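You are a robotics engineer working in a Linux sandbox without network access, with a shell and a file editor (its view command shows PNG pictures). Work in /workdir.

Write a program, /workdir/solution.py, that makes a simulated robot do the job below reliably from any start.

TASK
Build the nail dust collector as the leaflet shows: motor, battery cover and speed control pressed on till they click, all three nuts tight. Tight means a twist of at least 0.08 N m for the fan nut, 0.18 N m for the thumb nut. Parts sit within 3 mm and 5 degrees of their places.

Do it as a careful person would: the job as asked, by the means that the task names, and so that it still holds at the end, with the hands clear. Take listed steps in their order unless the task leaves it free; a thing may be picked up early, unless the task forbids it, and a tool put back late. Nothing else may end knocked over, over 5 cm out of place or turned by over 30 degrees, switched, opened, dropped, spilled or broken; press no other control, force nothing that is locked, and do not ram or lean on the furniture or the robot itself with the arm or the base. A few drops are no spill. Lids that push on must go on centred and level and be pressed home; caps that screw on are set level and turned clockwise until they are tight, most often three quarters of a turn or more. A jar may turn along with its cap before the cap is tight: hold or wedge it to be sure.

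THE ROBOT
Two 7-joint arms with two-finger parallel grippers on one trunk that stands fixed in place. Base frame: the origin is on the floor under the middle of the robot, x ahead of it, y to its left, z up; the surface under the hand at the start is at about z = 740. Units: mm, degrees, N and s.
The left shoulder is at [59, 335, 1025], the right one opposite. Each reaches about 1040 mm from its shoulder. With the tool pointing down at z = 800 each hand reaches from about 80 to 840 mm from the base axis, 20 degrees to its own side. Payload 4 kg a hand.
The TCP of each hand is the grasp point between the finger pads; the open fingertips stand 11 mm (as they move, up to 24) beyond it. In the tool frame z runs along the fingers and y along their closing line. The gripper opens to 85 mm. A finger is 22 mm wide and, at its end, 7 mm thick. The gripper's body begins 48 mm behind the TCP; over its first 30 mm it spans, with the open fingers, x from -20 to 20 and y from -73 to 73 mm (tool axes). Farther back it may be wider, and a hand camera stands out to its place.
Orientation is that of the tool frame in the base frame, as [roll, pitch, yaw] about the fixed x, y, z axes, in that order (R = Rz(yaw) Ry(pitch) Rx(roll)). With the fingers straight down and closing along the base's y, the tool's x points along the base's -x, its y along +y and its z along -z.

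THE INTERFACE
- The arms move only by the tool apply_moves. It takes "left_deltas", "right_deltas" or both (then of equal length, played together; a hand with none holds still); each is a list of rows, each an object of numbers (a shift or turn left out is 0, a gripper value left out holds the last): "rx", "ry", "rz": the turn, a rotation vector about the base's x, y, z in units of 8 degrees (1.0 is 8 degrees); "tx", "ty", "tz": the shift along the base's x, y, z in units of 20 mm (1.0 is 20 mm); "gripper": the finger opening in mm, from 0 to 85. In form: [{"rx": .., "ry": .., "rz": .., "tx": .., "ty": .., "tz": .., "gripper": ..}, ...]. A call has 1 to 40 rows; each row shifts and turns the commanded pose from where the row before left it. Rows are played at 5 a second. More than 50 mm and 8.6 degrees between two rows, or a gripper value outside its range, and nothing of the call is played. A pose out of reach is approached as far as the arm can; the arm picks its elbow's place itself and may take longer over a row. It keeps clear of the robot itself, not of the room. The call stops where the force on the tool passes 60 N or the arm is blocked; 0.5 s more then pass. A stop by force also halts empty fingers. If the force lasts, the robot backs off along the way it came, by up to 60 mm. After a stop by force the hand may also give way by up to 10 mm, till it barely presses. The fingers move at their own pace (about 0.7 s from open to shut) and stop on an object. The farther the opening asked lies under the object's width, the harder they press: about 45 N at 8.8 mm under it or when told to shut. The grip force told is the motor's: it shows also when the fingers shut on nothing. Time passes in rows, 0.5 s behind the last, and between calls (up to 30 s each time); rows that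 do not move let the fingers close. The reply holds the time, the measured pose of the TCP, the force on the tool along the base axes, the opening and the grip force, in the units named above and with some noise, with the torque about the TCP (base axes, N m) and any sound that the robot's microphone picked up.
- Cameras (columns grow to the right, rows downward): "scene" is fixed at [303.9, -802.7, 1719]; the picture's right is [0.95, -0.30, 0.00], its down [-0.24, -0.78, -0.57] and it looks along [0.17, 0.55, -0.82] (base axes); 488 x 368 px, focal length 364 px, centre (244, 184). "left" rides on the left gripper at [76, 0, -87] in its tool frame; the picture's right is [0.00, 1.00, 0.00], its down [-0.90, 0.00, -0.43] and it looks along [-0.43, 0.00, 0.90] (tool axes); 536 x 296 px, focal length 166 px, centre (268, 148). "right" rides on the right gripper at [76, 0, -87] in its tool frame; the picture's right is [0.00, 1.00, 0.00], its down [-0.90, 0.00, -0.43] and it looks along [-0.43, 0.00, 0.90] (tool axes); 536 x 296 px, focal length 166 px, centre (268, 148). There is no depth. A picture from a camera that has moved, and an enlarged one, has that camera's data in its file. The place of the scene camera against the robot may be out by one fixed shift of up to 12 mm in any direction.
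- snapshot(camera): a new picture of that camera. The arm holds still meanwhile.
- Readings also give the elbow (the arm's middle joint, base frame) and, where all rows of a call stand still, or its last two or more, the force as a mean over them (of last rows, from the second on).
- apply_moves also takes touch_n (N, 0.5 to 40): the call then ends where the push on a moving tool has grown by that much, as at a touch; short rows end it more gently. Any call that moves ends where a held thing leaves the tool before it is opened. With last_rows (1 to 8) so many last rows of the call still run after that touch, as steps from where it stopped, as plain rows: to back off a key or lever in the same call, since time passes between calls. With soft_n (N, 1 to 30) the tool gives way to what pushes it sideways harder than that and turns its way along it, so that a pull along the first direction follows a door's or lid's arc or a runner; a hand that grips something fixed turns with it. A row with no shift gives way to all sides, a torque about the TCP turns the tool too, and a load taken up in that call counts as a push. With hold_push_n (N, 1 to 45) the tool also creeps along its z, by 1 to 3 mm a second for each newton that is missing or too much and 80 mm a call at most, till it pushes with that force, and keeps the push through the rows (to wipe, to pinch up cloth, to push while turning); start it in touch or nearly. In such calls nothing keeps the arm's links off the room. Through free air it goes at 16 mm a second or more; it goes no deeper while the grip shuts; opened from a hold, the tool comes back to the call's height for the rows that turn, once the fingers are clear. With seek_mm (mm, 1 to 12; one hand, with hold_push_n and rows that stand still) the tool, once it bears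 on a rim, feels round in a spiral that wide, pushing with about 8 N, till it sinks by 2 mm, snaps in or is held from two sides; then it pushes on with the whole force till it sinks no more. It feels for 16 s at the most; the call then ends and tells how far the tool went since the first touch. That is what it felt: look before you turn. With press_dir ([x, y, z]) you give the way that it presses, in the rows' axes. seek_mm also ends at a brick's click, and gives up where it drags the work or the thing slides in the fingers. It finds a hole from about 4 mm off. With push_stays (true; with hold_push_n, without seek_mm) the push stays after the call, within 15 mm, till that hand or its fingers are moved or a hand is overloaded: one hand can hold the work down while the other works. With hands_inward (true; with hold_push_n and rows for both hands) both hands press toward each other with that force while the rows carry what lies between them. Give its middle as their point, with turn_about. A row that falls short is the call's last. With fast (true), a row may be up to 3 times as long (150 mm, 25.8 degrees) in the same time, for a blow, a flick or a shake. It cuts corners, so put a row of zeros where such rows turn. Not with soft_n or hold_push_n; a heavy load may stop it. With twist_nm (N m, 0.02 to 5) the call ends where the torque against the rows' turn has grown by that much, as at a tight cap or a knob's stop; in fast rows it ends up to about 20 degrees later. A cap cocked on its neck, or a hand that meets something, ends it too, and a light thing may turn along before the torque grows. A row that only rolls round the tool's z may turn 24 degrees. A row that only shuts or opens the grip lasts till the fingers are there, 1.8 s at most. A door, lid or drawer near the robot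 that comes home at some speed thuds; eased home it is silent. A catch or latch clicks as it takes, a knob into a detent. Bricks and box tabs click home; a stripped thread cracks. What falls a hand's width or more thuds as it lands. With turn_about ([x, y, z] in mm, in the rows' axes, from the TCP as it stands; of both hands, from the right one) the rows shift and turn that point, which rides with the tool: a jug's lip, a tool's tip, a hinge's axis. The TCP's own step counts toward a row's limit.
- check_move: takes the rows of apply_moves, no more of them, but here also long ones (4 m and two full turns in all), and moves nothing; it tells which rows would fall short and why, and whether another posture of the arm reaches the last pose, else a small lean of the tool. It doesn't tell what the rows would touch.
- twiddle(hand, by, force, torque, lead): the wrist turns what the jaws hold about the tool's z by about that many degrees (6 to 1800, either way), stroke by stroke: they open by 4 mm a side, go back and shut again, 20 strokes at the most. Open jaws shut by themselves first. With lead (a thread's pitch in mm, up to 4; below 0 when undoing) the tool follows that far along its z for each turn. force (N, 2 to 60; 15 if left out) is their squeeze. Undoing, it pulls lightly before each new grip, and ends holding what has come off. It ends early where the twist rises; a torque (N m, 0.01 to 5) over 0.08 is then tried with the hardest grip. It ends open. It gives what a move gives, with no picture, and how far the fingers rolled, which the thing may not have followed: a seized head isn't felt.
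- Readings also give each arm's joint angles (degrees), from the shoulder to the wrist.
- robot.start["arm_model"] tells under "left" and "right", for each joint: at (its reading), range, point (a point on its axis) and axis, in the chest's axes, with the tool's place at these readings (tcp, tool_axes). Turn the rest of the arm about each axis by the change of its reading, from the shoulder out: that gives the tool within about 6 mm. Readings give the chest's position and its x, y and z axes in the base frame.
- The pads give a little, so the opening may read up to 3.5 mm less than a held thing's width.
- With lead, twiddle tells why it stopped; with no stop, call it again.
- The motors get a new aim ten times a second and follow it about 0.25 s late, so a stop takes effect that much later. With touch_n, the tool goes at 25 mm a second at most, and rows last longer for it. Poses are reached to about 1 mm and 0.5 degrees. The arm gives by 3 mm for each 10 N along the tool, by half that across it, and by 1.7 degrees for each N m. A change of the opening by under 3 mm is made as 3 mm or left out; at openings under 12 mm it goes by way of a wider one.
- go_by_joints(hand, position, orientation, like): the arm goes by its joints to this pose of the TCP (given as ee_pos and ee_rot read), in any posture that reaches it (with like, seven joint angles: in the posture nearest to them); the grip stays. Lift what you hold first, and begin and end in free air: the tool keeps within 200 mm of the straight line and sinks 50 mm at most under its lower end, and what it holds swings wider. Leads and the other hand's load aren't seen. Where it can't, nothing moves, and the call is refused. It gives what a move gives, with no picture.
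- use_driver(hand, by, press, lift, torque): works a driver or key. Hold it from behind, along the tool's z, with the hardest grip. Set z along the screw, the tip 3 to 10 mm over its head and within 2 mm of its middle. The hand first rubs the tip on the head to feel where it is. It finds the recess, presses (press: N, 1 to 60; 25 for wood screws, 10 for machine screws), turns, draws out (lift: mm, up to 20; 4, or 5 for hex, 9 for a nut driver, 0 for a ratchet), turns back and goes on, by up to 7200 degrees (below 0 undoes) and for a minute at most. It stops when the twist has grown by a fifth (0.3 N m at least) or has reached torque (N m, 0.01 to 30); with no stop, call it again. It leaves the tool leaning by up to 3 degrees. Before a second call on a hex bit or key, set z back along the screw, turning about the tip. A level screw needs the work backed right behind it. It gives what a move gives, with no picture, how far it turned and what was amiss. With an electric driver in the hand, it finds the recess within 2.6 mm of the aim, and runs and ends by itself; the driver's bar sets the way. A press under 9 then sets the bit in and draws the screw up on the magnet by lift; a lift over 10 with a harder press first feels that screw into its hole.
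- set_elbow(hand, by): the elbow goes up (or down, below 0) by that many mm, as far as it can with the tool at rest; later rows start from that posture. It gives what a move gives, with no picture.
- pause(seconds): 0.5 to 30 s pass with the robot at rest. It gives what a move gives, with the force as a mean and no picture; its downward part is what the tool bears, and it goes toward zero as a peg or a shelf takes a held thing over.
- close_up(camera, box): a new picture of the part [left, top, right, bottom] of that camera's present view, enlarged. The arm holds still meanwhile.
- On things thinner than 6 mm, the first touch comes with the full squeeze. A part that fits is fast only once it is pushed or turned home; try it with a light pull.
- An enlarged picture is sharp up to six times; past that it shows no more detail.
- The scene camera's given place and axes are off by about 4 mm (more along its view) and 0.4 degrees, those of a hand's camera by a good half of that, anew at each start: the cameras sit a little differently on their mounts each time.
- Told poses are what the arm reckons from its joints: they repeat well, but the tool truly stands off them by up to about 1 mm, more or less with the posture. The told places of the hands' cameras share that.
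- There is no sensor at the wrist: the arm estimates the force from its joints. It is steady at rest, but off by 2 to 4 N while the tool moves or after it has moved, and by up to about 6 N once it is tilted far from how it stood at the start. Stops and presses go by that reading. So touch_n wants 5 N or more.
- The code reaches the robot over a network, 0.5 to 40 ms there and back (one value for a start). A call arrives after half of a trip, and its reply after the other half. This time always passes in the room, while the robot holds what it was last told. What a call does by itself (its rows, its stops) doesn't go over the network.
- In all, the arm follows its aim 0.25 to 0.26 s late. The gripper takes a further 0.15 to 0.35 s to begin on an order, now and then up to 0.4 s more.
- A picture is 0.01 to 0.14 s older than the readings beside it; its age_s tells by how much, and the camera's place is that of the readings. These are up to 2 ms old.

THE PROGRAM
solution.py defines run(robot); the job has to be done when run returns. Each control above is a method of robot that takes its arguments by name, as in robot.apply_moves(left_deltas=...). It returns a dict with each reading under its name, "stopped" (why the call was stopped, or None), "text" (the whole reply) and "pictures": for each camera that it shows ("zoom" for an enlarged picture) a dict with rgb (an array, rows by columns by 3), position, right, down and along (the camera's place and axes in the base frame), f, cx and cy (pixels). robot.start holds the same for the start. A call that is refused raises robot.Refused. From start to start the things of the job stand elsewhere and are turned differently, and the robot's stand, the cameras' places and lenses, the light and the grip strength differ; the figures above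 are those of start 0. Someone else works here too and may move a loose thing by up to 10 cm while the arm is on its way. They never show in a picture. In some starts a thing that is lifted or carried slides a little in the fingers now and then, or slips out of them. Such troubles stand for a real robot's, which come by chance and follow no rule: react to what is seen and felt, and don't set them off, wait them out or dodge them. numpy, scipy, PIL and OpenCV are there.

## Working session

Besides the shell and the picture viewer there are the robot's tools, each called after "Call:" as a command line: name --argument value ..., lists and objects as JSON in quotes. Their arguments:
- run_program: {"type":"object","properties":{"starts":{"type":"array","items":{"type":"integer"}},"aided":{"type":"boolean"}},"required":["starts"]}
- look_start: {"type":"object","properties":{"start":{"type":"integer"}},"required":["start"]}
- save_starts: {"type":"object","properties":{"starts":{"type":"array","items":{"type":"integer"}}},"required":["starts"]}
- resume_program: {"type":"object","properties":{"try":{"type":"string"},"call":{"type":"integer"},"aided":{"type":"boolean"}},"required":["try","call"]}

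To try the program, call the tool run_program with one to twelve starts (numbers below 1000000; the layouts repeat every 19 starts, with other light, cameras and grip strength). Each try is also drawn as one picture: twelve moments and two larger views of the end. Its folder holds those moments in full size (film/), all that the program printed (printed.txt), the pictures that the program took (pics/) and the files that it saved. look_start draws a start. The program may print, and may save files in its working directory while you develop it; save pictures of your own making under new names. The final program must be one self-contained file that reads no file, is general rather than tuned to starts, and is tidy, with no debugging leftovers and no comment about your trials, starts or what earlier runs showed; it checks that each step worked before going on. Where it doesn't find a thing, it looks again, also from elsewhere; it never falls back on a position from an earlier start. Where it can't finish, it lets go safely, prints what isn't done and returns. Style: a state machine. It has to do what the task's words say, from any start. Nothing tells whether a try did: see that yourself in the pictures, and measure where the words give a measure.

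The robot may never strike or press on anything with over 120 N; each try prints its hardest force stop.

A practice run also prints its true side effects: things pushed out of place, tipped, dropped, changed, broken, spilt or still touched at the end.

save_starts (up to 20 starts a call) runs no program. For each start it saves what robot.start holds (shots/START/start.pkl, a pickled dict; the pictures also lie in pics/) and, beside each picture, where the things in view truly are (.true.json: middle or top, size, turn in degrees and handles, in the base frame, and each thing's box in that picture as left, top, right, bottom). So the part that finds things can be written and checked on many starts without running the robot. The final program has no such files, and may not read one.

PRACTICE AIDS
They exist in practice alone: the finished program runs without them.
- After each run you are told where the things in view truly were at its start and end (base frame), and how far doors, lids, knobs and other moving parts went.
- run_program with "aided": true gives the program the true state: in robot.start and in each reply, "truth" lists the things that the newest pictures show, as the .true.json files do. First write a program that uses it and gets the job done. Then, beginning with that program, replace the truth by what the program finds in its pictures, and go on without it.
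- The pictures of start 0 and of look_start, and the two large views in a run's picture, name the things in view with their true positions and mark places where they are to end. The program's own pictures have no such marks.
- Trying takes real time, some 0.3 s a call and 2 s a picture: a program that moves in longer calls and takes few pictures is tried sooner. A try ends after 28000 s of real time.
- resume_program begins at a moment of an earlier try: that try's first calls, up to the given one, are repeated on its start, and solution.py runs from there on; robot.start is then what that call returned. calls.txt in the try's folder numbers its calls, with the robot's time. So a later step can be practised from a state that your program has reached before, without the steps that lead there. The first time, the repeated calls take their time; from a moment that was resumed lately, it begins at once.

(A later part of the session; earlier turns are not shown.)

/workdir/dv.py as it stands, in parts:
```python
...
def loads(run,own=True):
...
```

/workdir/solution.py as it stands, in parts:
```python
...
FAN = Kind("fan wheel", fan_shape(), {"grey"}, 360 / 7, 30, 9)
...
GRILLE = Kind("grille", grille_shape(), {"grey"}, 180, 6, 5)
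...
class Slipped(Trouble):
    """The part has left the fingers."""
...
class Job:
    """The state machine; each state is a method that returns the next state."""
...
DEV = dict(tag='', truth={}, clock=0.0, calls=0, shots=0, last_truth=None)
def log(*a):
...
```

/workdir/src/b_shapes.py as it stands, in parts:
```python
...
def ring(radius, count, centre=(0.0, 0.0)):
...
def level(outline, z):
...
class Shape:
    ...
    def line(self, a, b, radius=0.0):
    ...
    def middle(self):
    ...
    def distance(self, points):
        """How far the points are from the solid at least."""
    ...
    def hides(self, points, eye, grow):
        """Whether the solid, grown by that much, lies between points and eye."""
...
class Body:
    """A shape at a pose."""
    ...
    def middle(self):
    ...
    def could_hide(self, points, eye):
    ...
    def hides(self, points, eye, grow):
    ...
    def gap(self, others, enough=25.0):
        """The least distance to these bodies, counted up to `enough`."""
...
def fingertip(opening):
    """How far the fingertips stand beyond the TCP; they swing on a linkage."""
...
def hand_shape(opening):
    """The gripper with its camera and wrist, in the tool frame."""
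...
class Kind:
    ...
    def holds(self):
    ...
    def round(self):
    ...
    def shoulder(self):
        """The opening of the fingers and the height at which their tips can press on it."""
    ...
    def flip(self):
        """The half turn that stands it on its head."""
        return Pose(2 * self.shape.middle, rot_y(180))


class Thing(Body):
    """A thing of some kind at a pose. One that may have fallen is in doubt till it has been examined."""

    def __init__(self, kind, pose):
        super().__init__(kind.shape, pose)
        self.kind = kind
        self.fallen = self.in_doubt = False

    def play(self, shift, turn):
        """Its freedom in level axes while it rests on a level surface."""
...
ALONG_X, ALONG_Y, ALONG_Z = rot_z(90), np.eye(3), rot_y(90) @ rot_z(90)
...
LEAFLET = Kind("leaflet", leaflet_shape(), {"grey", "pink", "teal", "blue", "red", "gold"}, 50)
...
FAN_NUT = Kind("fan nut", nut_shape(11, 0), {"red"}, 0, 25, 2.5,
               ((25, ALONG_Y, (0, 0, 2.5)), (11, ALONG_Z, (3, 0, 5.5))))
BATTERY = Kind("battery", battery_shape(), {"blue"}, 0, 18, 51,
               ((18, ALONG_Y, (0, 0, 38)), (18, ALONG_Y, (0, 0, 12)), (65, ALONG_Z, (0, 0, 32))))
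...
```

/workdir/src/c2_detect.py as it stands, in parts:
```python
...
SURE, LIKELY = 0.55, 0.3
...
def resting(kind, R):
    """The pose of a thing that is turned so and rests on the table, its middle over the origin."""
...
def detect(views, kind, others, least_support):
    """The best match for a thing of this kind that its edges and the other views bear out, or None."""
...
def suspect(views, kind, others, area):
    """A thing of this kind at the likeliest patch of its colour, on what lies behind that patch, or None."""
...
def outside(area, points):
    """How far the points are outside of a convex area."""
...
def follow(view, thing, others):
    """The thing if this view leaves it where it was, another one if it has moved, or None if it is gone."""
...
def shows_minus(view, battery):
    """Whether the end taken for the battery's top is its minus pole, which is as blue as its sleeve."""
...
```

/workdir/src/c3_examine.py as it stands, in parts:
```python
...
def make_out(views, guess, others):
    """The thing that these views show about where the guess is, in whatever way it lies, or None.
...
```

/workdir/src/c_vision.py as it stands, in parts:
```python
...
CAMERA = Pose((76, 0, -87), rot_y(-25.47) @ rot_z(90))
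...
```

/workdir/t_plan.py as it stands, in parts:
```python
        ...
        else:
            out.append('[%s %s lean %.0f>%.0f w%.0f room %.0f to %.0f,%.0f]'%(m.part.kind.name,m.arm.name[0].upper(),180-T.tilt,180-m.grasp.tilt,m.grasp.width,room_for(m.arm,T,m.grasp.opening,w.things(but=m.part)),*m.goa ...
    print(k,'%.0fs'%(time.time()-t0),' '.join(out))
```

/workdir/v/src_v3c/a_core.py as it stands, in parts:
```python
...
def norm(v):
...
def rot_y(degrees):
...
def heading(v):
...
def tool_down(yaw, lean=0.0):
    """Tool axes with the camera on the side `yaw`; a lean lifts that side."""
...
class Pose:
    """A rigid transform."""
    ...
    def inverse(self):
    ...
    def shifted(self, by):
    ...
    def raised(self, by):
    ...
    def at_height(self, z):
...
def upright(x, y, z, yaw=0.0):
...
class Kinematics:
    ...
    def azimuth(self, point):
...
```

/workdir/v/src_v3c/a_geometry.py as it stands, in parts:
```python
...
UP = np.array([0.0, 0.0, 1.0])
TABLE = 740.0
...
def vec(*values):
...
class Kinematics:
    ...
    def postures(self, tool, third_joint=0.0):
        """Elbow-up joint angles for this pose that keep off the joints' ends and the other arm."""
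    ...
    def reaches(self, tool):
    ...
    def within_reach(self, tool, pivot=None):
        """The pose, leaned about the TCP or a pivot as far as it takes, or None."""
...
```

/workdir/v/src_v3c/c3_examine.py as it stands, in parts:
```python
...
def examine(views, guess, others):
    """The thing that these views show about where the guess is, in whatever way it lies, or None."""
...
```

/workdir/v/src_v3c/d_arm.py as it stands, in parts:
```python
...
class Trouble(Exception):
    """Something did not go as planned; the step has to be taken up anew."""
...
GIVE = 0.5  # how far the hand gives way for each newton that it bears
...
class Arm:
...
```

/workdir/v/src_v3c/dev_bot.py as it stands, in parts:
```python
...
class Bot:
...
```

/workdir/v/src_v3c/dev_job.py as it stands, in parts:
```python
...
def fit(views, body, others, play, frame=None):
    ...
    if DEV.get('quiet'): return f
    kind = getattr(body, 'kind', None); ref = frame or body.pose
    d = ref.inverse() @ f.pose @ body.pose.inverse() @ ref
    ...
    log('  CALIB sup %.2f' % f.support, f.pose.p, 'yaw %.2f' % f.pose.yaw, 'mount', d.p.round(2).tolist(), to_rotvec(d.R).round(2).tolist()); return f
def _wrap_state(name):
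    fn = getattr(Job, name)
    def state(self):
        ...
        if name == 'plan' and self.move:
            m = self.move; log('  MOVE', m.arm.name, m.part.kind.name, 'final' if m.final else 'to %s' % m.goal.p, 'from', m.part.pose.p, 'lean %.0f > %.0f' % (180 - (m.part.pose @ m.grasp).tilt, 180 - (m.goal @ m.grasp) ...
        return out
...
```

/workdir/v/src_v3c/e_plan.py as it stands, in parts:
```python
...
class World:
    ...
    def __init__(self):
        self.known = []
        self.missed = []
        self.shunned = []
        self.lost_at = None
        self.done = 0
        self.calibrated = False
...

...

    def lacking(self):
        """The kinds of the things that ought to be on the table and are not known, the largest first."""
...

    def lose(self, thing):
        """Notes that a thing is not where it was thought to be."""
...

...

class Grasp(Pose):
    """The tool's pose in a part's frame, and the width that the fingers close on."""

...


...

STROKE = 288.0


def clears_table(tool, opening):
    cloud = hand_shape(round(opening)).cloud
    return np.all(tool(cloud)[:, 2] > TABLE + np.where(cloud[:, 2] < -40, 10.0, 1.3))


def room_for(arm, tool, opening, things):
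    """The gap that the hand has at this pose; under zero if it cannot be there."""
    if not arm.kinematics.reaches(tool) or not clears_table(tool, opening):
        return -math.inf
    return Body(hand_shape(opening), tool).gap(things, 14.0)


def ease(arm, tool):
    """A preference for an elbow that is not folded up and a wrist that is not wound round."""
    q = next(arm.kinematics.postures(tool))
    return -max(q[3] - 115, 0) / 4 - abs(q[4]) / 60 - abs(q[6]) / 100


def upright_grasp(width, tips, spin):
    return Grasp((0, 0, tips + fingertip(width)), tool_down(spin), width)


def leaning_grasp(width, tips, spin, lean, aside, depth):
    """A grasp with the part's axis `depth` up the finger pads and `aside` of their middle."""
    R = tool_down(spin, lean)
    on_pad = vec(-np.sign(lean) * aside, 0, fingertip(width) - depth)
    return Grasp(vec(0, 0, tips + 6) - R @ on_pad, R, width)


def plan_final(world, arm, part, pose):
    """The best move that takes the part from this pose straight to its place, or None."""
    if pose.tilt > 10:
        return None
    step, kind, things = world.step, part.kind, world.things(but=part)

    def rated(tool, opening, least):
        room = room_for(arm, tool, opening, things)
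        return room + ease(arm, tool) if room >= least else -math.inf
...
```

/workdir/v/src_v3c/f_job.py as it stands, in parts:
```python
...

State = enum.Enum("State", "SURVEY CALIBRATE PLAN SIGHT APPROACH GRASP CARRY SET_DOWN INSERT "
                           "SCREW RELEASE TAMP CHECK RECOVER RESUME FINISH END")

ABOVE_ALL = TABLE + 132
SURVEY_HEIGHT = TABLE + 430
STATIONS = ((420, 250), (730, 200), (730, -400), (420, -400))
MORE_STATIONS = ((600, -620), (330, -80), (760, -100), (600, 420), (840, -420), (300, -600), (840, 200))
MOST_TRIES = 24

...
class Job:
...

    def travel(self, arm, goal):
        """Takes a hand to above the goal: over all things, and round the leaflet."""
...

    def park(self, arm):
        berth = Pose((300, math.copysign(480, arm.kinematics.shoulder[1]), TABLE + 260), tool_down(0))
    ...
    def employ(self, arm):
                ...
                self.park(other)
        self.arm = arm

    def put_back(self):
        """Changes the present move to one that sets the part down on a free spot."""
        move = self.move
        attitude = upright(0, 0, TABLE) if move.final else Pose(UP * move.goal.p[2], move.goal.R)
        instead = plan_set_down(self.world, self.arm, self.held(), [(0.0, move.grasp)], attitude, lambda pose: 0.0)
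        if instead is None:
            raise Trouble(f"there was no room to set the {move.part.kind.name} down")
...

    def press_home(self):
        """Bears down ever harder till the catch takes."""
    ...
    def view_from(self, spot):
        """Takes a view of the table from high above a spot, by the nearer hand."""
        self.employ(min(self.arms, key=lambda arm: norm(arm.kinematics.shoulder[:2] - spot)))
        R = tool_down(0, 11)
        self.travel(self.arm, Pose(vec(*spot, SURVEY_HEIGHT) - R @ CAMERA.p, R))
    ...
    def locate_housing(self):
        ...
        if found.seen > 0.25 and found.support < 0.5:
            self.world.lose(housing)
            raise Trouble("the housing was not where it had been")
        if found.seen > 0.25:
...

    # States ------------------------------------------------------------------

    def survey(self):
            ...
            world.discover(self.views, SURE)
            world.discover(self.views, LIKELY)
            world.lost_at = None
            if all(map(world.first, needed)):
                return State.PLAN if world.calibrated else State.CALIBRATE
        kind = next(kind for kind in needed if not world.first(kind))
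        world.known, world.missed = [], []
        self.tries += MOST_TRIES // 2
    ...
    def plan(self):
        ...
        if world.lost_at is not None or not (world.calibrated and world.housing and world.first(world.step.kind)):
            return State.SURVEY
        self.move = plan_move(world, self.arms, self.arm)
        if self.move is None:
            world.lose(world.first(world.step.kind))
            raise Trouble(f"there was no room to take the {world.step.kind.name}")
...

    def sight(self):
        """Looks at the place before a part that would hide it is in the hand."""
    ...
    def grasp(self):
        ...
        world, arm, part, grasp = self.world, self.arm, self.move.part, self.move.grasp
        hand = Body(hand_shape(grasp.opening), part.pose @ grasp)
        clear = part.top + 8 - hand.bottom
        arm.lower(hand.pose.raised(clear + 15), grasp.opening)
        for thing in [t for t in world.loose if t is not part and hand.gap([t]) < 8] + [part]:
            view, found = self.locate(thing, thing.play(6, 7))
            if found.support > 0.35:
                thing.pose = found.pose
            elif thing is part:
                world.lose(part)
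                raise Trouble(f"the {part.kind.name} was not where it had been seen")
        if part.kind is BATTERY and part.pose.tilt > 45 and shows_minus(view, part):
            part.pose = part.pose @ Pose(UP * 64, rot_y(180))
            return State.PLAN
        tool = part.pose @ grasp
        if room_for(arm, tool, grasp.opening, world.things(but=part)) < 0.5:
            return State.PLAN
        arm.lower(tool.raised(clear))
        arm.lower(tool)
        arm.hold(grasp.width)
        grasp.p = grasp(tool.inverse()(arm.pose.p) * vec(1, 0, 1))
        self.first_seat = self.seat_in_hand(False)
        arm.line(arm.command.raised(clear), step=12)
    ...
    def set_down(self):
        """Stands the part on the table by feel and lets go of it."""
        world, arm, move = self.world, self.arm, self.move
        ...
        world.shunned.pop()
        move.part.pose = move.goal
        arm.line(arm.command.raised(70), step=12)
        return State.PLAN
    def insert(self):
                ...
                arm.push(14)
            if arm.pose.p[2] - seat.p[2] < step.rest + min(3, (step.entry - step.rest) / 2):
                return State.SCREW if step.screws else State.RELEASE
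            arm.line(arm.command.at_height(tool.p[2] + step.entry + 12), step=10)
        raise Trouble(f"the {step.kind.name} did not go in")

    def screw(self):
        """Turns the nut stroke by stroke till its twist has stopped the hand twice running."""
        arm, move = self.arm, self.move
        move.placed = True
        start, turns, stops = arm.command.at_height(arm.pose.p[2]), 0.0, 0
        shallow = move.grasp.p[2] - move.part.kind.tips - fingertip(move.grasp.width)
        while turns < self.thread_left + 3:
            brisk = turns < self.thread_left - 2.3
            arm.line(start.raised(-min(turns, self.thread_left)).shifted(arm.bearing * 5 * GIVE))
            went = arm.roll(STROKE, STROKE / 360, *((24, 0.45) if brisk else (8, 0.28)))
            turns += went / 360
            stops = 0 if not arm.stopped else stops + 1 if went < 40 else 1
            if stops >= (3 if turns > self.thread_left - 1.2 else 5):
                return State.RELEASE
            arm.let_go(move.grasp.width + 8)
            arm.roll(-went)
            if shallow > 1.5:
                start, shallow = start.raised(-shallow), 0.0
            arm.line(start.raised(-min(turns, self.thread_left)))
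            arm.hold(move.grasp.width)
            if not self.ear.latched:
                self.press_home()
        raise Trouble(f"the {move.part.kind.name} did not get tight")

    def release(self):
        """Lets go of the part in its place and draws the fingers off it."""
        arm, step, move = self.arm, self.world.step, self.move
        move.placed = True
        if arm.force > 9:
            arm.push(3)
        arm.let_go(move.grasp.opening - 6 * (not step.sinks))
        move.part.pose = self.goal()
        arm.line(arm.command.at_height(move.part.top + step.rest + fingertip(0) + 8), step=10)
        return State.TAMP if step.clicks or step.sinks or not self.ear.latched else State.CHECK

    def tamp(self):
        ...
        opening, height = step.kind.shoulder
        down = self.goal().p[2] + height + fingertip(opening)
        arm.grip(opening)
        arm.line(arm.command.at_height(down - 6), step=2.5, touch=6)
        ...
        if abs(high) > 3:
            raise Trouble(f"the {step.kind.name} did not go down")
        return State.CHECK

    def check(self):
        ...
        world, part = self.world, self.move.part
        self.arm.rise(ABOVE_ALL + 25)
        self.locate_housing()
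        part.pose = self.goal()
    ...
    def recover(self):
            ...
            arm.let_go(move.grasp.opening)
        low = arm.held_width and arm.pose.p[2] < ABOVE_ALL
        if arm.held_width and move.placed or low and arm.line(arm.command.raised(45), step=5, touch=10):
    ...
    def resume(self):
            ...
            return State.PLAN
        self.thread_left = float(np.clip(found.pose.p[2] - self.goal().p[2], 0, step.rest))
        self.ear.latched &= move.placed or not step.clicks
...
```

```bash
cd /workdir && python3 - <<'E'
def sub(path, old, new):
    s=open(path).read()
    assert s.count(old)==1, (path, old[:60], s.count(old))
    open(path,'w').write(s.replace(old,new))
def between(path, a, b, new):
    s=open(path).read(); i=s.index(a); j=s.index(b,i) if b else len(s)
    open(path,'w').write(s[:i]+new+s[j:])
B='src/b_shapes.py'
sub(B,'''        return Pose(2 * self.shape.middle, rot_y(180))

''','''        return Pose(2 * self.shape.middle, rot_y(180))

    def moves_to_stand(self, R):
        """How many moves stand it up from that attitude, each a quarter turn about a level closing line."""
        lines = [axes[:, 1] for _, axes, _ in self.holds if axes is not ALONG_Z]
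        if abs(R[2, 2]) > 0.7:
            return 0 if R[2, 2] > 0 else 2
        return 1 if self.round or any(abs(R[2] @ line) < 0.6 for line in lines) else 2

''')
P='src/e_plan.py'
sub(P,'''        self.known = []
        self.missed = []
        self.shunned = []
''','''        self.known = []
        self.missed = []  # things that were not where they had been
        self.dismissed = []  # seeming things that a close look did not bear out
        self.shunned = []  # spots where a part could not be set down
''')
sub(P,'''    def lacking(self):''','''    def ceiling(self, but=None):
        """A height above all things but the leaflet."""
        tops = [thing.top + 20 for thing in self.loose if thing is not but]
        return float(np.clip(max(tops, default=0), TABLE + 132, TABLE + 175))

    def lacking(self):''')
between(P,'    def lose(self, thing):','class Grasp(Pose)','''    def add(self, thing):
        """Notes a thing that was found; a part of a kind that has been missed may have fallen."""
        if thing:
            thing.fallen = thing.in_doubt = any(other.kind is thing.kind for other in self.missed)
            self.known.append(thing)

    def lose(self, thing):
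        """Notes that a thing is not where it was thought to be."""
        if thing in self.known:
            self.known.remove(thing)
            self.missed.append(thing)
            self.lost_at = thing.pose.p

    def dismiss(self, thing):
        self.lose(thing)
        self.dismissed.append(thing)

    def review(self, view, held=None):
        """Follows up the known things in a new view."""
        for thing in list(self.known):
            now = thing if thing is held else follow(view, thing, self.things(but=thing))
            if now is not thing:
                self.lose(thing)
                self.add(now)

    def discover(self, views, least_support):
        """Looks in these views for what is lacking; where a thing was dismissed, only a sure match counts."""
        for kind in self.lacking():
            dismissed = [thing for thing in self.dismissed if thing.kind is kind and least_support < SURE]
            found = detect(views, kind, self.things() + dismissed, least_support)
            self.add(found and found.thing)
        if not self.lacking():
            self.lost_at = None

    def guess(self, views):
        """Takes a patch of colour for the present step's part, if none is known."""
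        kind = self.step.kind
        thing = None if self.first(kind) else suspect(views, kind, self.things() + self.dismissed, self.area)
        if thing:
            thing.fallen = thing.in_doubt = True
            self.known.append(thing)

    def free_spots(self, part):
        """Points amid the things' first places, with the room that there is about them but for the part."""
        low, high = self.area.min_bound, self.area.max_bound
        spots = vec(*itertools.product(np.arange(low[0], high[0], 25), np.arange(low[1], high[1], 25)))
        spots = spots[outside(self.area, spots) < -25]
        taken = self.things(but=part) + self.shunned + [t for t in self.missed if t.kind in self.lacking()]
        room = np.linalg.norm(spots[:, None] - np.vstack([t.cloud[:, :2] for t in taken]), axis=2).min(1)
        inside = [t.shape.distance(t.pose.inverse()(level(spots, TABLE + 1))) < 0 for t in taken]
        room[np.any(inside, 0)] = 0
        return spots, room


''')
between(P,'STROKE = 288.0',None,'''STROKE = 288.0
LEANS = (0, 8, -8, 16, -16, 24, -24, 30, -30, 36, -36, 42, -42, 48, 54, 60, 65)
# Where a part may be on the finger pads: so far aside of their middle and so far up from their tips.
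ON_PAD = ((0, 9), (3, 7), (-3, 7), (0, 5), (6, 5), (-6, 5), (7.5, 3.5), (-7.5, 3.5))


def clears_table(tool, opening):
    cloud = hand_shape(round(opening)).cloud
    return np.all(tool(cloud)[:, 2] > TABLE + np.where(cloud[:, 2] < -40, 10.0, 1.3))


def room_for(arm, tool, opening, things):
    """The gap that the hand has at this pose; under zero if it cannot be there."""
    if not arm.kinematics.reaches(tool) or not clears_table(tool, opening):
        return -math.inf
    return Body(hand_shape(opening), tool).gap(things, 14.0)


def in_sight(tool, part, things):
    """Whether the hand's camera sees the part's middle from this pose."""
    point, eye = part.middle[None], tool(CAMERA.p)
    return not any(thing.could_hide(point, eye) and thing.hides(point, eye, 3.0)[0] for thing in things)


def ease(arm, tool):
    """A preference for an elbow that is not folded up and a wrist that is not wound round."""
    q = next(arm.kinematics.postures(tool))
    return -max(q[3] - 115, 0) / 4 - abs(q[4]) / 60 - abs(q[6]) / 100


def vantages(world, arm, part):
    """Three poses of the open hand, far apart, from which its camera sees the part: aslant, or else from above."""
    things, centre = world.things(but=part), part.middle
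    for offset in (60, -30):
        tools = []
        for turn in range(-120, 121, 20):
            R = tool_down(arm.kinematics.azimuth(centre) + turn)
            tool = Pose(centre + offset * R[:, 0], R).at_height(world.ceiling() + 25)
            tool = arm.kinematics.within_reach(tool, centre)
            if tool and room_for(arm, tool, 85, things) > 10 and in_sight(tool, part, things):
                tools.append(tool)
        if len(tools) > 4:
            return [tools[0], tools[len(tools) // 2], tools[-1]]
    return []


def plan_final(world, arm, part):
    """The best move that takes an upright part straight to its place, or None."""
    if part.pose.tilt > 1:
        return None
    step, kind = world.step, part.kind
    things = world.things(but=part)

    def rated(tool, opening, least):
        room = room_for(arm, tool, opening, things)
        return room + ease(arm, tool) if room >= least else -math.inf

    def taking(grasp):
        tool = part.pose @ grasp
        return rated(tool, grasp.opening, 2.0) + 6 * in_sight(tool.raised(35), part, things)

    grasps = [Grasp(UP * (kind.tips + fingertip(kind.width)), tool_down(spin), kind.width) for spin in kind.spins]
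    grasp, place = max(grasps, key=taking), world.housing.pose @ step.place
    spins = kind.spins
    if step.screws:
        spins = [arm.kinematics.azimuth(place.p) + STROKE / 2 - (place @ grasp).yaw]
    put, spin = max((rated(place @ upright(0, 0, step.rest, spin) @ grasp, grasp.opening - 6, 0.0), spin)
                    for spin in spins)
    score = taking(grasp) + put / 4
    return Move(arm, part, grasp, step.place @ upright(0, 0, 0, spin), True, score) if score > -math.inf else None


def ways_to_hold(part, moves_left):
    """The holds and leans with which the part can be laid that many moves from standing, the easiest first.

    Each comes as its drawback, the width, the point between the fingers and
    the tool's axes in the part's frame, and the attitude that the part gets.
    """
    kind, up, ways = part.kind, part.pose.R[2], []
    spins = np.arange(0, 180, 15) if kind.round and abs(up[2]) > 0.9 else vec(0, 180)
    for rank, (width, axes, point) in enumerate(kind.holds):
        for spin, quarter in itertools.product(spins + heading(up) * kind.round, range(4)):
            hold = upright(0, 0, 0, spin) @ Pose(point, axes)
            slant, turned = abs(up @ hold.R[:, 1]), rot_y(90 * quarter) @ hold.R.T
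            if slant > 0.6 or kind.moves_to_stand(turned) != moves_left:
                continue
            attitude = resting(kind, turned)
            for side, lean in itertools.product((0, 180), LEANS):
                R = turned.T @ tool_down(side, lean)
                steepest = max(180 - Pose(R=part.pose.R @ R).tilt, abs(lean))
                if steepest < 66:
                    ways.append((steepest / 8 + 10 * slant + 3 * rank, width, hold.p, R, attitude))
    return sorted(ways, key=lambda way: way[0])


def possible_grasps(arm, part, things, moves_left):
    """Those of these ways for which the hand has room, as score, grasp and attitude, the best first."""
    found, alone = [], [Body(part.shape, Pose())]
    for drawback, width, point, R, attitude in ways_to_hold(part, moves_left):
        for aside, depth in ON_PAD:
            grasp = Grasp(point - R @ vec(aside, 0, fingertip(width) - depth), R, width)
            tool = part.pose @ grasp
            if not (clears_table(tool, width) and clears_table(attitude @ grasp, width)):
                continue
            room = room_for(arm, tool, grasp.opening, things)
            if room >= 2.0 and Body(hand_shape(grasp.opening), grasp).gap(alone) > 1.5:
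                sight = in_sight(tool.raised(35), part, things)
                found.append((room + ease(arm, tool) + 4 * sight + depth / 3 - drawback, grasp, attitude))
                break
            if room < -6:
                break
        if len(found) == 30:
            break
    return sorted(found, key=lambda option: -option[0])


def plan_set_down(world, arm, part, grasps, onward):
    """The best move that rests the part on a free spot with one of these grasps, or None.

    `onward` rates what can be done with it from there, or gives None.
    """
    if not grasps:
        return None
    things, place = world.things(but=part), (world.housing or part).pose.p
    spots, rooms = world.free_spots(part)
    rooms -= np.linalg.norm(grasps[0][2](part.shape.cloud)[:, :2], axis=1).max()
    merit = np.minimum(rooms, 70) - 0.05 * (np.linalg.norm(spots - part.pose.p[:2], axis=1)
                                            + np.linalg.norm(spots - place[:2], axis=1))
    moves, tried = [], []
    for index in np.argsort(-merit):
        if rooms[index] < 5 or any(norm(spots[index] - spot) < 40 for spot in tried):
            continue
        tried.append(spots[index])
        options = []
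        for (score, grasp, attitude), yaw in itertools.product(grasps[:5], range(0, 360, 30)):
            goal = upright(*spots[index], 0, yaw) @ attitude
            room = room_for(arm, goal @ grasp, grasp.opening, things)
            if room >= 6.0 and arm.kinematics.reaches((goal @ grasp).raised(70)):
                options.append(Move(arm, part, grasp, goal, False, score + room + ease(arm, goal @ grasp)))
        best = max(options, key=lambda move: move.score, default=None)
        prospect = onward(best.goal) if best and Body(part.shape, best.goal).gap(things) > 4 else None
        if prospect is not None:
            best.score += prospect + merit[index] / 10
            moves.append(best)
        if len(moves) == 3:
            break
    return max(moves, key=lambda move: move.score, default=None)


def plan_righting(world, arms, moves_left, arm, part):
    """Lays the part that many moves from standing, on a spot from where it can go on."""
    things, start = world.things(but=part), part.pose

    def onward(pose):
        part.pose = pose
        if moves_left:
            scores = [way[0] for other in arms for way in possible_grasps(other, part, things, moves_left - 1)]
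        else:
            scores = [move.score for other in arms if (move := plan_final(world, other, part))]
        part.pose = start
        return max(scores, default=None)

    if moves_left > part.kind.moves_to_stand(start.R):
        return None
    return plan_set_down(world, arm, part, possible_grasps(arm, part, things, moves_left), onward)


def plan_clearing(world, arms, arm, part):
    """Takes a neighbour that is in the way of the part to a free spot."""
    def onward(pose):
        return 0.0 if norm(pose.p - part.pose.p) > 170 else None

    def grasps_as_it_lies(by, thing, things):
        return possible_grasps(by, thing, things, thing.kind.moves_to_stand(thing.pose.R))

    for other in sorted(world.loose, key=lambda thing: norm(thing.pose.p - part.pose.p))[1:4]:
        rest = [thing for thing in world.things(but=part) if thing is not other]
        if any(grasps_as_it_lies(any_arm, part, rest) for any_arm in arms):
            move = plan_set_down(world, arm, other, grasps_as_it_lies(arm, other, world.things(but=other)), onward)
            if move:
                return move
    return None


def plan_move(world, arms, last_arm):
    """The next move for the present step, or None."""
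    pairs = [(arm, part) for part in world.loose if part.kind is world.step.kind for arm in arms]
    for plan in (functools.partial(plan_final, world),
                 *(functools.partial(plan_righting, world, arms, moves_left) for moves_left in range(3)),
                 functools.partial(plan_clearing, world, arms)):
        moves = [move for move in itertools.starmap(plan, pairs) if move]
        if moves:
            return max(moves, key=lambda move: move.score + 2 * (move.arm is last_arm))
    return None
''')
E
python3 --version; cat > t_plan.py.new <<'E'
E
rm t_plan.py.new; sed -i "s/180-T.tilt,180-m.grasp.tilt/180-T.tilt,180-(m.goal@m.grasp).tilt/" t_plan.py; (timeout 550 python3 t_plan.py 0 1 2 3 4 5 6 7 8 9 > v/p1.txt 2>&1 & timeout 550 python3 t_plan.py 10 11 12 13 14 15 16 17 18 > v/p2.txt 2>&1; wait); cat v/p1.txt v/p2.txt | sed -E 's/ (fan|bat|spe|fil|gri|thu|wri)[LR][0-9.\/]+//g' | cut -c1-260
```

```text
Python 3.13.15
0 25s [fan motor R lean 8>8 w18 room 14 to 396,20] [fan motor L lean 25>65 w36 room 11 to 582,51]
1 12s [fan motor L lean 42>48 w36 room 14 to 536,441] [battery R lean 8>8 w18 room 14 to 586,-309]
2 8s [fan motor L lean 42>48 w36 room 14 to 400,324]
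3 13s [fan motor L lean 0>0 w36 room 14 to 500,-189] [fan motor R lean 42>48 w36 room 14 to 436,242]
4 25s [fan motor L lean 16>16 w18 room 7 to 441,6] [fan motor L lean 48>42 w36 room 14 to 452,25] [battery cover R lean 8>8 w34 room 14 to 752,-525] [grille L lean 0>0 w6 room 14 to 552,175]
5 23s [fan motor R lean 8>8 w18 room 4 to 738,-490] [fan motor R lean 42>48 w36 room 14 to 713,-393] [fan wheel R lean 8>8 w30 room 14 to 489,206] [battery R lean 8>8 w18 room 14 to 688,-368] [battery R lean 30>30 w18 room 13 to 738,-368] [grille R lean 16>16 
6 12s [fan motor L lean 42>48 w36 room 13 to 446,98]
7 14s [fan motor L lean 48>42 w36 room 14 to 428,224] [battery R lean 8>8 w18 room 14 to 753,-276] [wrist pad R lean 8>8 w43 room 14 to 503,-351]
8 15s [fan motor L lean 0>0 w36 room 14 to 327,-0] [fan motor L lean 36>54 w36 room 14 to 388,-69]
9 9s [fan motor L lean 25>65 w36 room 3 to 445,59]
10 7s [fan motor R lean 30>60 w36 room 14 to 429,98]
11 18s [fan motor R lean 0>0 w36 room 14 to 452,246] [fan motor L lean 42>48 w36 room 14 to 463,190]
12 7s [fan motor L lean 48>42 w36 room 14 to 512,182]
13 18s [fan motor L lean 0>0 w36 room 14 to 435,199] [fan motor L lean 48>42 w36 room 14 to 454,213] (thumb nut unseen) (thumb nut unseen)
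14 14s [fan motor L lean 48>42 w36 room 14 to 471,259] [fan nut R lean 8>8 w25 room 14 to 471,259] [battery cover R lean 8>8 w34 room 14 to 721,-391]
15 10s [fan motor L lean 25>65 w36 room 11 to 435,191]
16 12s [fan motor L lean 36>54 w36 room 14 to 425,166]
17 25s [fan motor L lean 0>0 w18 room 14 to 426,124] [fan motor L lean 42>48 w36 room 14 to 416,105] [battery L lean 8>8 w18 room 14 to 516,280] [filter R lean 0>0 w6 room 14 to 416,280]
18 17s [fan motor R lean 25>65 w36 room 11 to 439,136] [battery R lean 8>8 w18 room 14 to 439,86]
```

```bash
cd /workdir && python3 - <<'E'
def sub(path, old, new):
    s=open(path).read()
    assert s.count(old)==1, (path, old[:60], s.count(old))
    open(path,'w').write(s.replace(old,new))
def between(path, a, b, new):
    s=open(path).read(); i=s.index(a); j=s.index(b,i) if b else len(s)
    open(path,'w').write(s[:i]+new+s[j:])
J='src/f_job.py'
sub(J,'"SURVEY CALIBRATE PLAN SIGHT','"SURVEY CALIBRATE PLAN EXAMINE SIGHT')
sub(J,'ABOVE_ALL = TABLE + 132\n','')
sub(J,'MOST_TRIES = 24','MOST_TRIES = 40')
between(J,'    def travel(self, arm, goal):','    def park(','''    def safe_height(self, *tools):
        """The height at which the hand, turned like these poses, passes over all things with what it holds."""
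        part, hang = self.held(), 25.0
        for tool in tools if part else ():
            hang = max(hang, tool.p[2] - Body(part.shape, tool @ self.move.grasp.inverse()).bottom)
        return self.world.ceiling(but=part) + hang

    def travel(self, arm, goal):
        """Takes a hand to above the goal: over all things, and round the leaflet."""
        height = self.safe_height(arm.command, goal)
        over = goal.at_height(max(goal.p[2], height))
        leaflet = self.world.first(LEAFLET)
        front = leaflet.pose.p[0] - 10 if leaflet else math.inf

        def in_front(pose):
            beyond = pose.p[0] - front - max(pose.p[2] - height, 0)
            return pose.shifted(vec(-beyond, 0, 0)) if beyond > 5 else pose

        arm.rise(height)
        if in_front(arm.command) is not arm.command:
            arm.glide(in_front(arm.command))
        arm.jump(in_front(over))
        if in_front(over) is not over:
            arm.glide(over)

''')
sub(J,'''        self.arm = arm

    def put_back''','''        self.arm = arm

    def employ_nearest(self, point):
        self.employ(min(self.arms, key=lambda arm: norm((arm.kinematics.shoulder[:2] - point[:2]))))

    def put_back''')
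sub(J,'''        attitude = upright(0, 0, TABLE) if move.final else Pose(UP * move.goal.p[2], move.goal.R)
        instead = plan_set_down(self.world, self.arm, self.held(), [(0.0, move.grasp)], attitude, lambda pose: 0.0)
''','''        as_held = [(0.0, move.grasp, resting(move.part.kind, move.goal.R))]
        instead = plan_set_down(self.world, self.arm, self.held(), as_held, lambda pose: 0.0)
''')
sub(J,'''    def press_home(self):''','''    def take_as_flipped(self):
        """Notes that the held part is on its head."""
        move, flip = self.move, self.move.part.kind.flip
        grasp = flip @ move.grasp
        move.grasp = Grasp(grasp.p, grasp.R, move.grasp.width)
        move.goal, self.first_seat, move.part.fallen = move.goal @ flip, self.first_seat @ flip, True

    def press_home(self):''')
sub(J,'''        self.employ(min(self.arms, key=lambda arm: norm(arm.kinematics.shoulder[:2] - spot)))
''','''        self.employ_nearest(spot)
''')
sub(J,'''    # States ---''','''    def axis_of_nut(self, foot):
        """Rolls the open hand back by half a turn and finds the nut from both sides, so that the errors cancel."""
        nut, points = self.move.part, []
        for turn in (0, -180):
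            if turn:
                self.arm.roll(turn)
            nut.pose = self.goal().at_height(foot)
            _, found = self.locate(nut, nut.play(2, 0))
            points += [found.pose.p] if found.support > 0.5 else []
        return np.mean(points, 0) if len(points) == 2 else None

    # States ---''')
sub(J,'''            world.discover(self.views, LIKELY)
            world.lost_at = None
''','''            world.discover(self.views, LIKELY)
            world.lost_at = None
            if world.calibrated and world.housing:
                world.guess(self.views)
''')
sub(J,"world.known, world.missed = [], []","world.known, world.dismissed = [], []")
sub(J,'''                world.lose(housing)
                raise Trouble("the housing looked''','''                world.dismiss(housing)
                raise Trouble("the housing looked''')
sub(J,'''            return State.SURVEY
        self.move = plan_move''','''            return State.SURVEY
        if any(part.in_doubt for part in world.loose):
            return State.EXAMINE
        self.move = plan_move''')
sub(J,'''    def sight(self):''','''    def examine(self):
        """Looks from three sides at a part that may have fallen, to tell how it lies."""
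        world, views = self.world, []
        part = next(part for part in world.loose if part.in_doubt)
        self.employ_nearest(part.middle)
        self.arm.grip(85)
        for tool in vantages(world, self.arm, part):
            self.travel(self.arm, tool)
            views.append(self.arm.look(part.middle + level(ring(part.shape.radius, 8), 0), 30))
        found = make_out(views, part, world.things(but=part)) if views else None
        if found is None:
            world.dismiss(part)
            raise Trouble(f"what seemed to be the {part.kind.name} could not be made out")
        part.in_doubt, part.pose = norm(found.middle - part.middle) > 30, found.pose
        return State.PLAN

    def sight(self):''')
between(J,'        hand = Body(hand_shape(grasp.opening), part.pose @ grasp)\n        clear','        arm.hold(grasp.width)','''        hand = Body(hand_shape(grasp.opening), part.pose @ grasp)
        closing = hand.pose.R[:, 1]
        away = (UP - closing * closing[2]) / (1 - closing[2] ** 2)
        clear = part.top + 8 - hand.bottom
        arm.lower(hand.pose.shifted(away * (clear + 15)), grasp.opening)
        for thing in [t for t in world.loose if t is not part and hand.gap([t]) < 8] + [part]:
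            view, found = self.locate(thing, thing.play(6, 7))
            if found.seen > 0.2 and found.support > 0.35:
                thing.pose = found.pose
            elif found.seen > 0.2 and thing is part:
                world.lose(part)
                raise Trouble(f"the {part.kind.name} was not where it had been seen")
        if part.kind is BATTERY and part.fallen and shows_minus(view, part):
            part.pose = part.pose @ BATTERY.flip
            return State.PLAN
        tool = part.pose @ grasp
        if room_for(arm, tool, grasp.opening, world.things(but=part)) < 0.5:
            return State.PLAN
        arm.lower(tool.shifted(away * clear))
        arm.lower(tool)
''')
sub(J,'''        move.part.pose = move.goal
        arm.line(arm.command.raised(70), step=12)''','''        move.part.pose, move.part.in_doubt = move.goal, move.part.fallen
        arm.line(arm.command.raised(70), step=12)''')
sub(J,'"""Stands the part on the table by feel','"""Rests the part on the table by feel')
sub(J,'''            if arm.pose.p[2] - seat.p[2] < step.rest + min(3, (step.entry - step.rest) / 2):
                return State.SCREW if step.screws else State.RELEASE
            arm.line(arm.command.at_height(tool.p[2] + step.entry + 12), step=10)
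''','''            if step.screws and arm.pose.p[2] - seat.p[2] < step.rest - 3.5:
                self.take_as_flipped()
                raise Trouble(f"the {step.kind.name} found no thread")
            if arm.pose.p[2] - seat.p[2] < step.rest + min(3, (step.entry - step.rest) / 2):
                return State.SCREW if step.screws else State.RELEASE
            arm.line(arm.command.at_height(tool.p[2] + step.entry + 12), step=10)
        if step.kind is FAN_NUT and self.move.part.fallen:
            self.take_as_flipped()
''')
between(J,'    def screw(self):','    def release(self):','''    def screw(self):
        """Turns the nut stroke by stroke till its twist has stopped the hand three times running."""
        arm, move = self.arm, self.move
        move.placed = True
        start, turns, stops = arm.command.at_height(arm.pose.p[2]), 0.0, 0
        shallow = move.grasp.p[2] - move.part.kind.tips - fingertip(move.grasp.width)
        thread = self.thread_left
        for stroke in range(30):
            brisk = turns < thread - 2.3
            arm.line(start.raised(self.thread_left - thread).shifted(arm.bearing * 5 * GIVE))
            went = arm.roll(STROKE, STROKE / 360, *((24, 0.45) if brisk else (8, 0.28)))
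            turns += went / 360
            self.thread_left = max(thread - turns, 0.01)
            stops = 0 if not arm.stopped else stops + 1 if went < 40 else 1
            if stops >= (3 if turns > thread - 1.2 else 5):
                self.thread_left = 0.0
                return State.RELEASE
            if turns > thread + 3:
                break
            arm.let_go(move.grasp.width + 8)
            if stroke == 0 and went > 180:
                axis, went = self.axis_of_nut(self.goal().p[2] + self.thread_left), went - 180
                start = start if axis is None else Pose((*axis[:2], start.p[2]), start.R)
            arm.roll(-went)
            if not self.ear.latched:
                self.tries += 1
                return State.RELEASE
            if shallow > 1.5:
                start, shallow = start.raised(-shallow), 0.0
            arm.line(start.raised(self.thread_left - thread))
            arm.hold(move.grasp.width)
        raise Trouble(f"the {move.part.kind.name} did not get tight")

''')
sub(J,'''        down = self.goal().p[2] + height + fingertip(opening)
''','''        unscrewed = self.thread_left * step.screws
        down = self.goal().p[2] + unscrewed + height + fingertip(opening)
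''')
sub(J,'''did not go down")
        return State.CHECK''','''did not go down")
        return State.RESUME if unscrewed else State.CHECK''')
sub(J,'''        return State.TAMP if step.clicks or step.sinks or not self.ear.latched else State.CHECK''','''        if step.clicks or step.sinks or not self.ear.latched:
            return State.TAMP
        return State.RESUME if step.screws and self.thread_left else State.CHECK''')
sub(J,"        self.arm.rise(ABOVE_ALL + 25)\n","        self.arm.rise(self.safe_height())\n")
sub(J,"low = arm.held_width and arm.pose.p[2] < ABOVE_ALL","low = arm.held_width and arm.pose.p[2] < self.safe_height() - 25")
sub(J,"        arm.rise(ABOVE_ALL + 25)\n","        arm.rise(self.safe_height())\n")
sub(J,"self.thread_left = float(np.clip(found.pose.p[2] - self.goal().p[2], 0, step.rest))","self.thread_left = float(np.clip(found.pose.p[2] - self.goal().p[2], 0.01, step.rest))")
E
grep -n ABOVE_ALL src/f_job.py; python3 -m pyflakes --version
```

```text
python3.13: No module named pyflakes
```

```bash
cd /workdir && cp src/dev_drop.py v/dev_drop_old.py && cat > src/dev_drop.py <<'E'


# ---- dev: deliberate drops in the real job ----
import random
_rng = random.Random(int((os.getcwd().split('start') + ['0'])[1] or 0) + 1000)
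_carry = Job.carry
_dropped = set()
def _dropping_carry(self):
    move, arm, world = self.move, self.arm, self.world
    flat = move.part.kind in (FAN, GRILLE)
    if world.done in _dropped or world.done not in DEV.get('drop_steps', range(14)): return _carry(self)
    _dropped.add(world.done)
    if _rng.random() > DEV.get('p', 0.55) * (0.4 if flat else 1): return _carry(self)
    height = self.safe_height(arm.command); arm.rise(height)
    a = arm.command; u = _rng.uniform(0, 0.3)
    goal = Pose(a.p + (self.goal().p - a.p) * vec(u, u, 0), a.R)
    lean = 0 if flat else _rng.choice([0, 40, 60, 75, 75])
    for lean in (lean, lean * .6, 0):
        tilted = Pose(goal.p + UP * 10, goal.R @ rot_y(lean))
        if room_for(arm, tilted, 85, world.things(but=move.part)) > 10: break
    try: arm.line(tilted, step=25)
    except Refusal: pass
    log('DROP', move.part.kind.name, 'lean', lean, 'at', arm.pose.p)
    arm.held_width = None; arm.grip(move.grasp.width + 8)
    raise Slipped('dropped on purpose')
Job.carry = _dropping_carry
E
python3 - <<'E'
p='/workdir/src/dev_job.py'
s=open(p).read()
s=s.replace("""def _wrap_state(name):""","""_make_out = make_out
def make_out(views, guess, others):
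    DEV['quiet'] = True; t0 = _time.process_time(); f = _make_out(views, guess, others); DEV['quiet'] = False
    with open('exam.pks', 'ab') as o:
        pickle.dump(dict(views=[v.n for v in views], kind=guess.kind.name, guess=(guess.pose.p, guess.pose.R), others=[(x.kind.name, x.pose.p, x.pose.R) for x in others]), o)
    c = [_truth_near(v, guess.kind, (f or guess).pose) for v in views]; c = [a for a, m in c if a]
    t = min(c, key=lambda t: norm(vec(*t['centre']) - (f or guess).middle), default=None)
    log('  MADE', guess.kind.name, ['v%d' % v.n for v in views], 'guess', guess.middle, 't%.0f' % guess.pose.tilt, '->', ('%s t%.0f' % (f.middle, f.pose.tilt)) if f else None,
        ('| truth e%.1f t%d z%s' % (norm(vec(*t['centre']) - (f or guess).middle), t['tilt'], t['foot_top_z'])) if t else '| no truth', 'cpu %.0f' % (_time.process_time() - t0)); return f
_suspect = suspect
def suspect(views, kind, others, area):
    f = _suspect(views, kind, others, area); log('  SUSPECT', kind.name, f and f.middle); return f
_axis = Job.axis_of_nut
def _logged_axis(self, foot):
    a = _axis(self, foot); log('  AXIS', a is not None and (a - self.goal().p).round(2).tolist()); return a
Job.axis_of_nut = _logged_axis
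def _wrap_state(name):""")
s=s.replace("ref = frame or body.pose","ref = frame or body.frame")
s=s.replace("'w', m.grasp.width,","'w', m.grasp.width, 'tilt %.0f > %.0f' % (m.part.pose.tilt, m.goal.tilt),")
open(p,'w').write(s)
E
cat > t_lint.py <<'E'
import ast,sys,builtins
src=open(sys.argv[1] if len(sys.argv)>1 else 'solution.py').read(); tree=ast.parse(src)
defs=set(dir(builtins)); loads={}; attrs=set(); tops={}
for n in ast.walk(tree):
    if isinstance(n,(ast.FunctionDef,ast.ClassDef)): defs.add(n.name); tops[n.name]=n.lineno
    elif isinstance(n,ast.arg): defs.add(n.arg)
    elif isinstance(n,ast.Name):
        if isinstance(n.ctx,ast.Load): loads.setdefault(n.id,n.lineno)
        else: defs.add(n.id); tops.setdefault(n.id,n.lineno)
    elif isinstance(n,ast.alias): defs.add((n.asname or n.name).split('.')[0]); tops[(n.asname or n.name)]=0
    elif isinstance(n,ast.ExceptHandler) and n.name: defs.add(n.name)
    elif isinstance(n,ast.Attribute):
        if isinstance(n.ctx,ast.Load): attrs.add(n.attr)
        else: tops.setdefault(n.attr,n.lineno)
print('undefined',[(k,v) for k,v in loads.items() if k not in defs])
print('unused',[k for k in tops if k not in loads and k not in attrs and not k.startswith('_')])
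print('long',[i+1 for i,l in enumerate(src.splitlines()) if len(l)>120])
E
./build.sh final && python3 t_lint.py; ./build.sh drop "DEV.update(p=0.9, stop_after=4, limit=1500)"
```

```text
2151 solution.py
undefined []
unused ['survey', 'examine', 'approach', 'carry', 'set_down', 'insert', 'screw', 'release', 'tamp', 'check', 'recover', 'resume', 'finish']
long []
2326 solution.py
```

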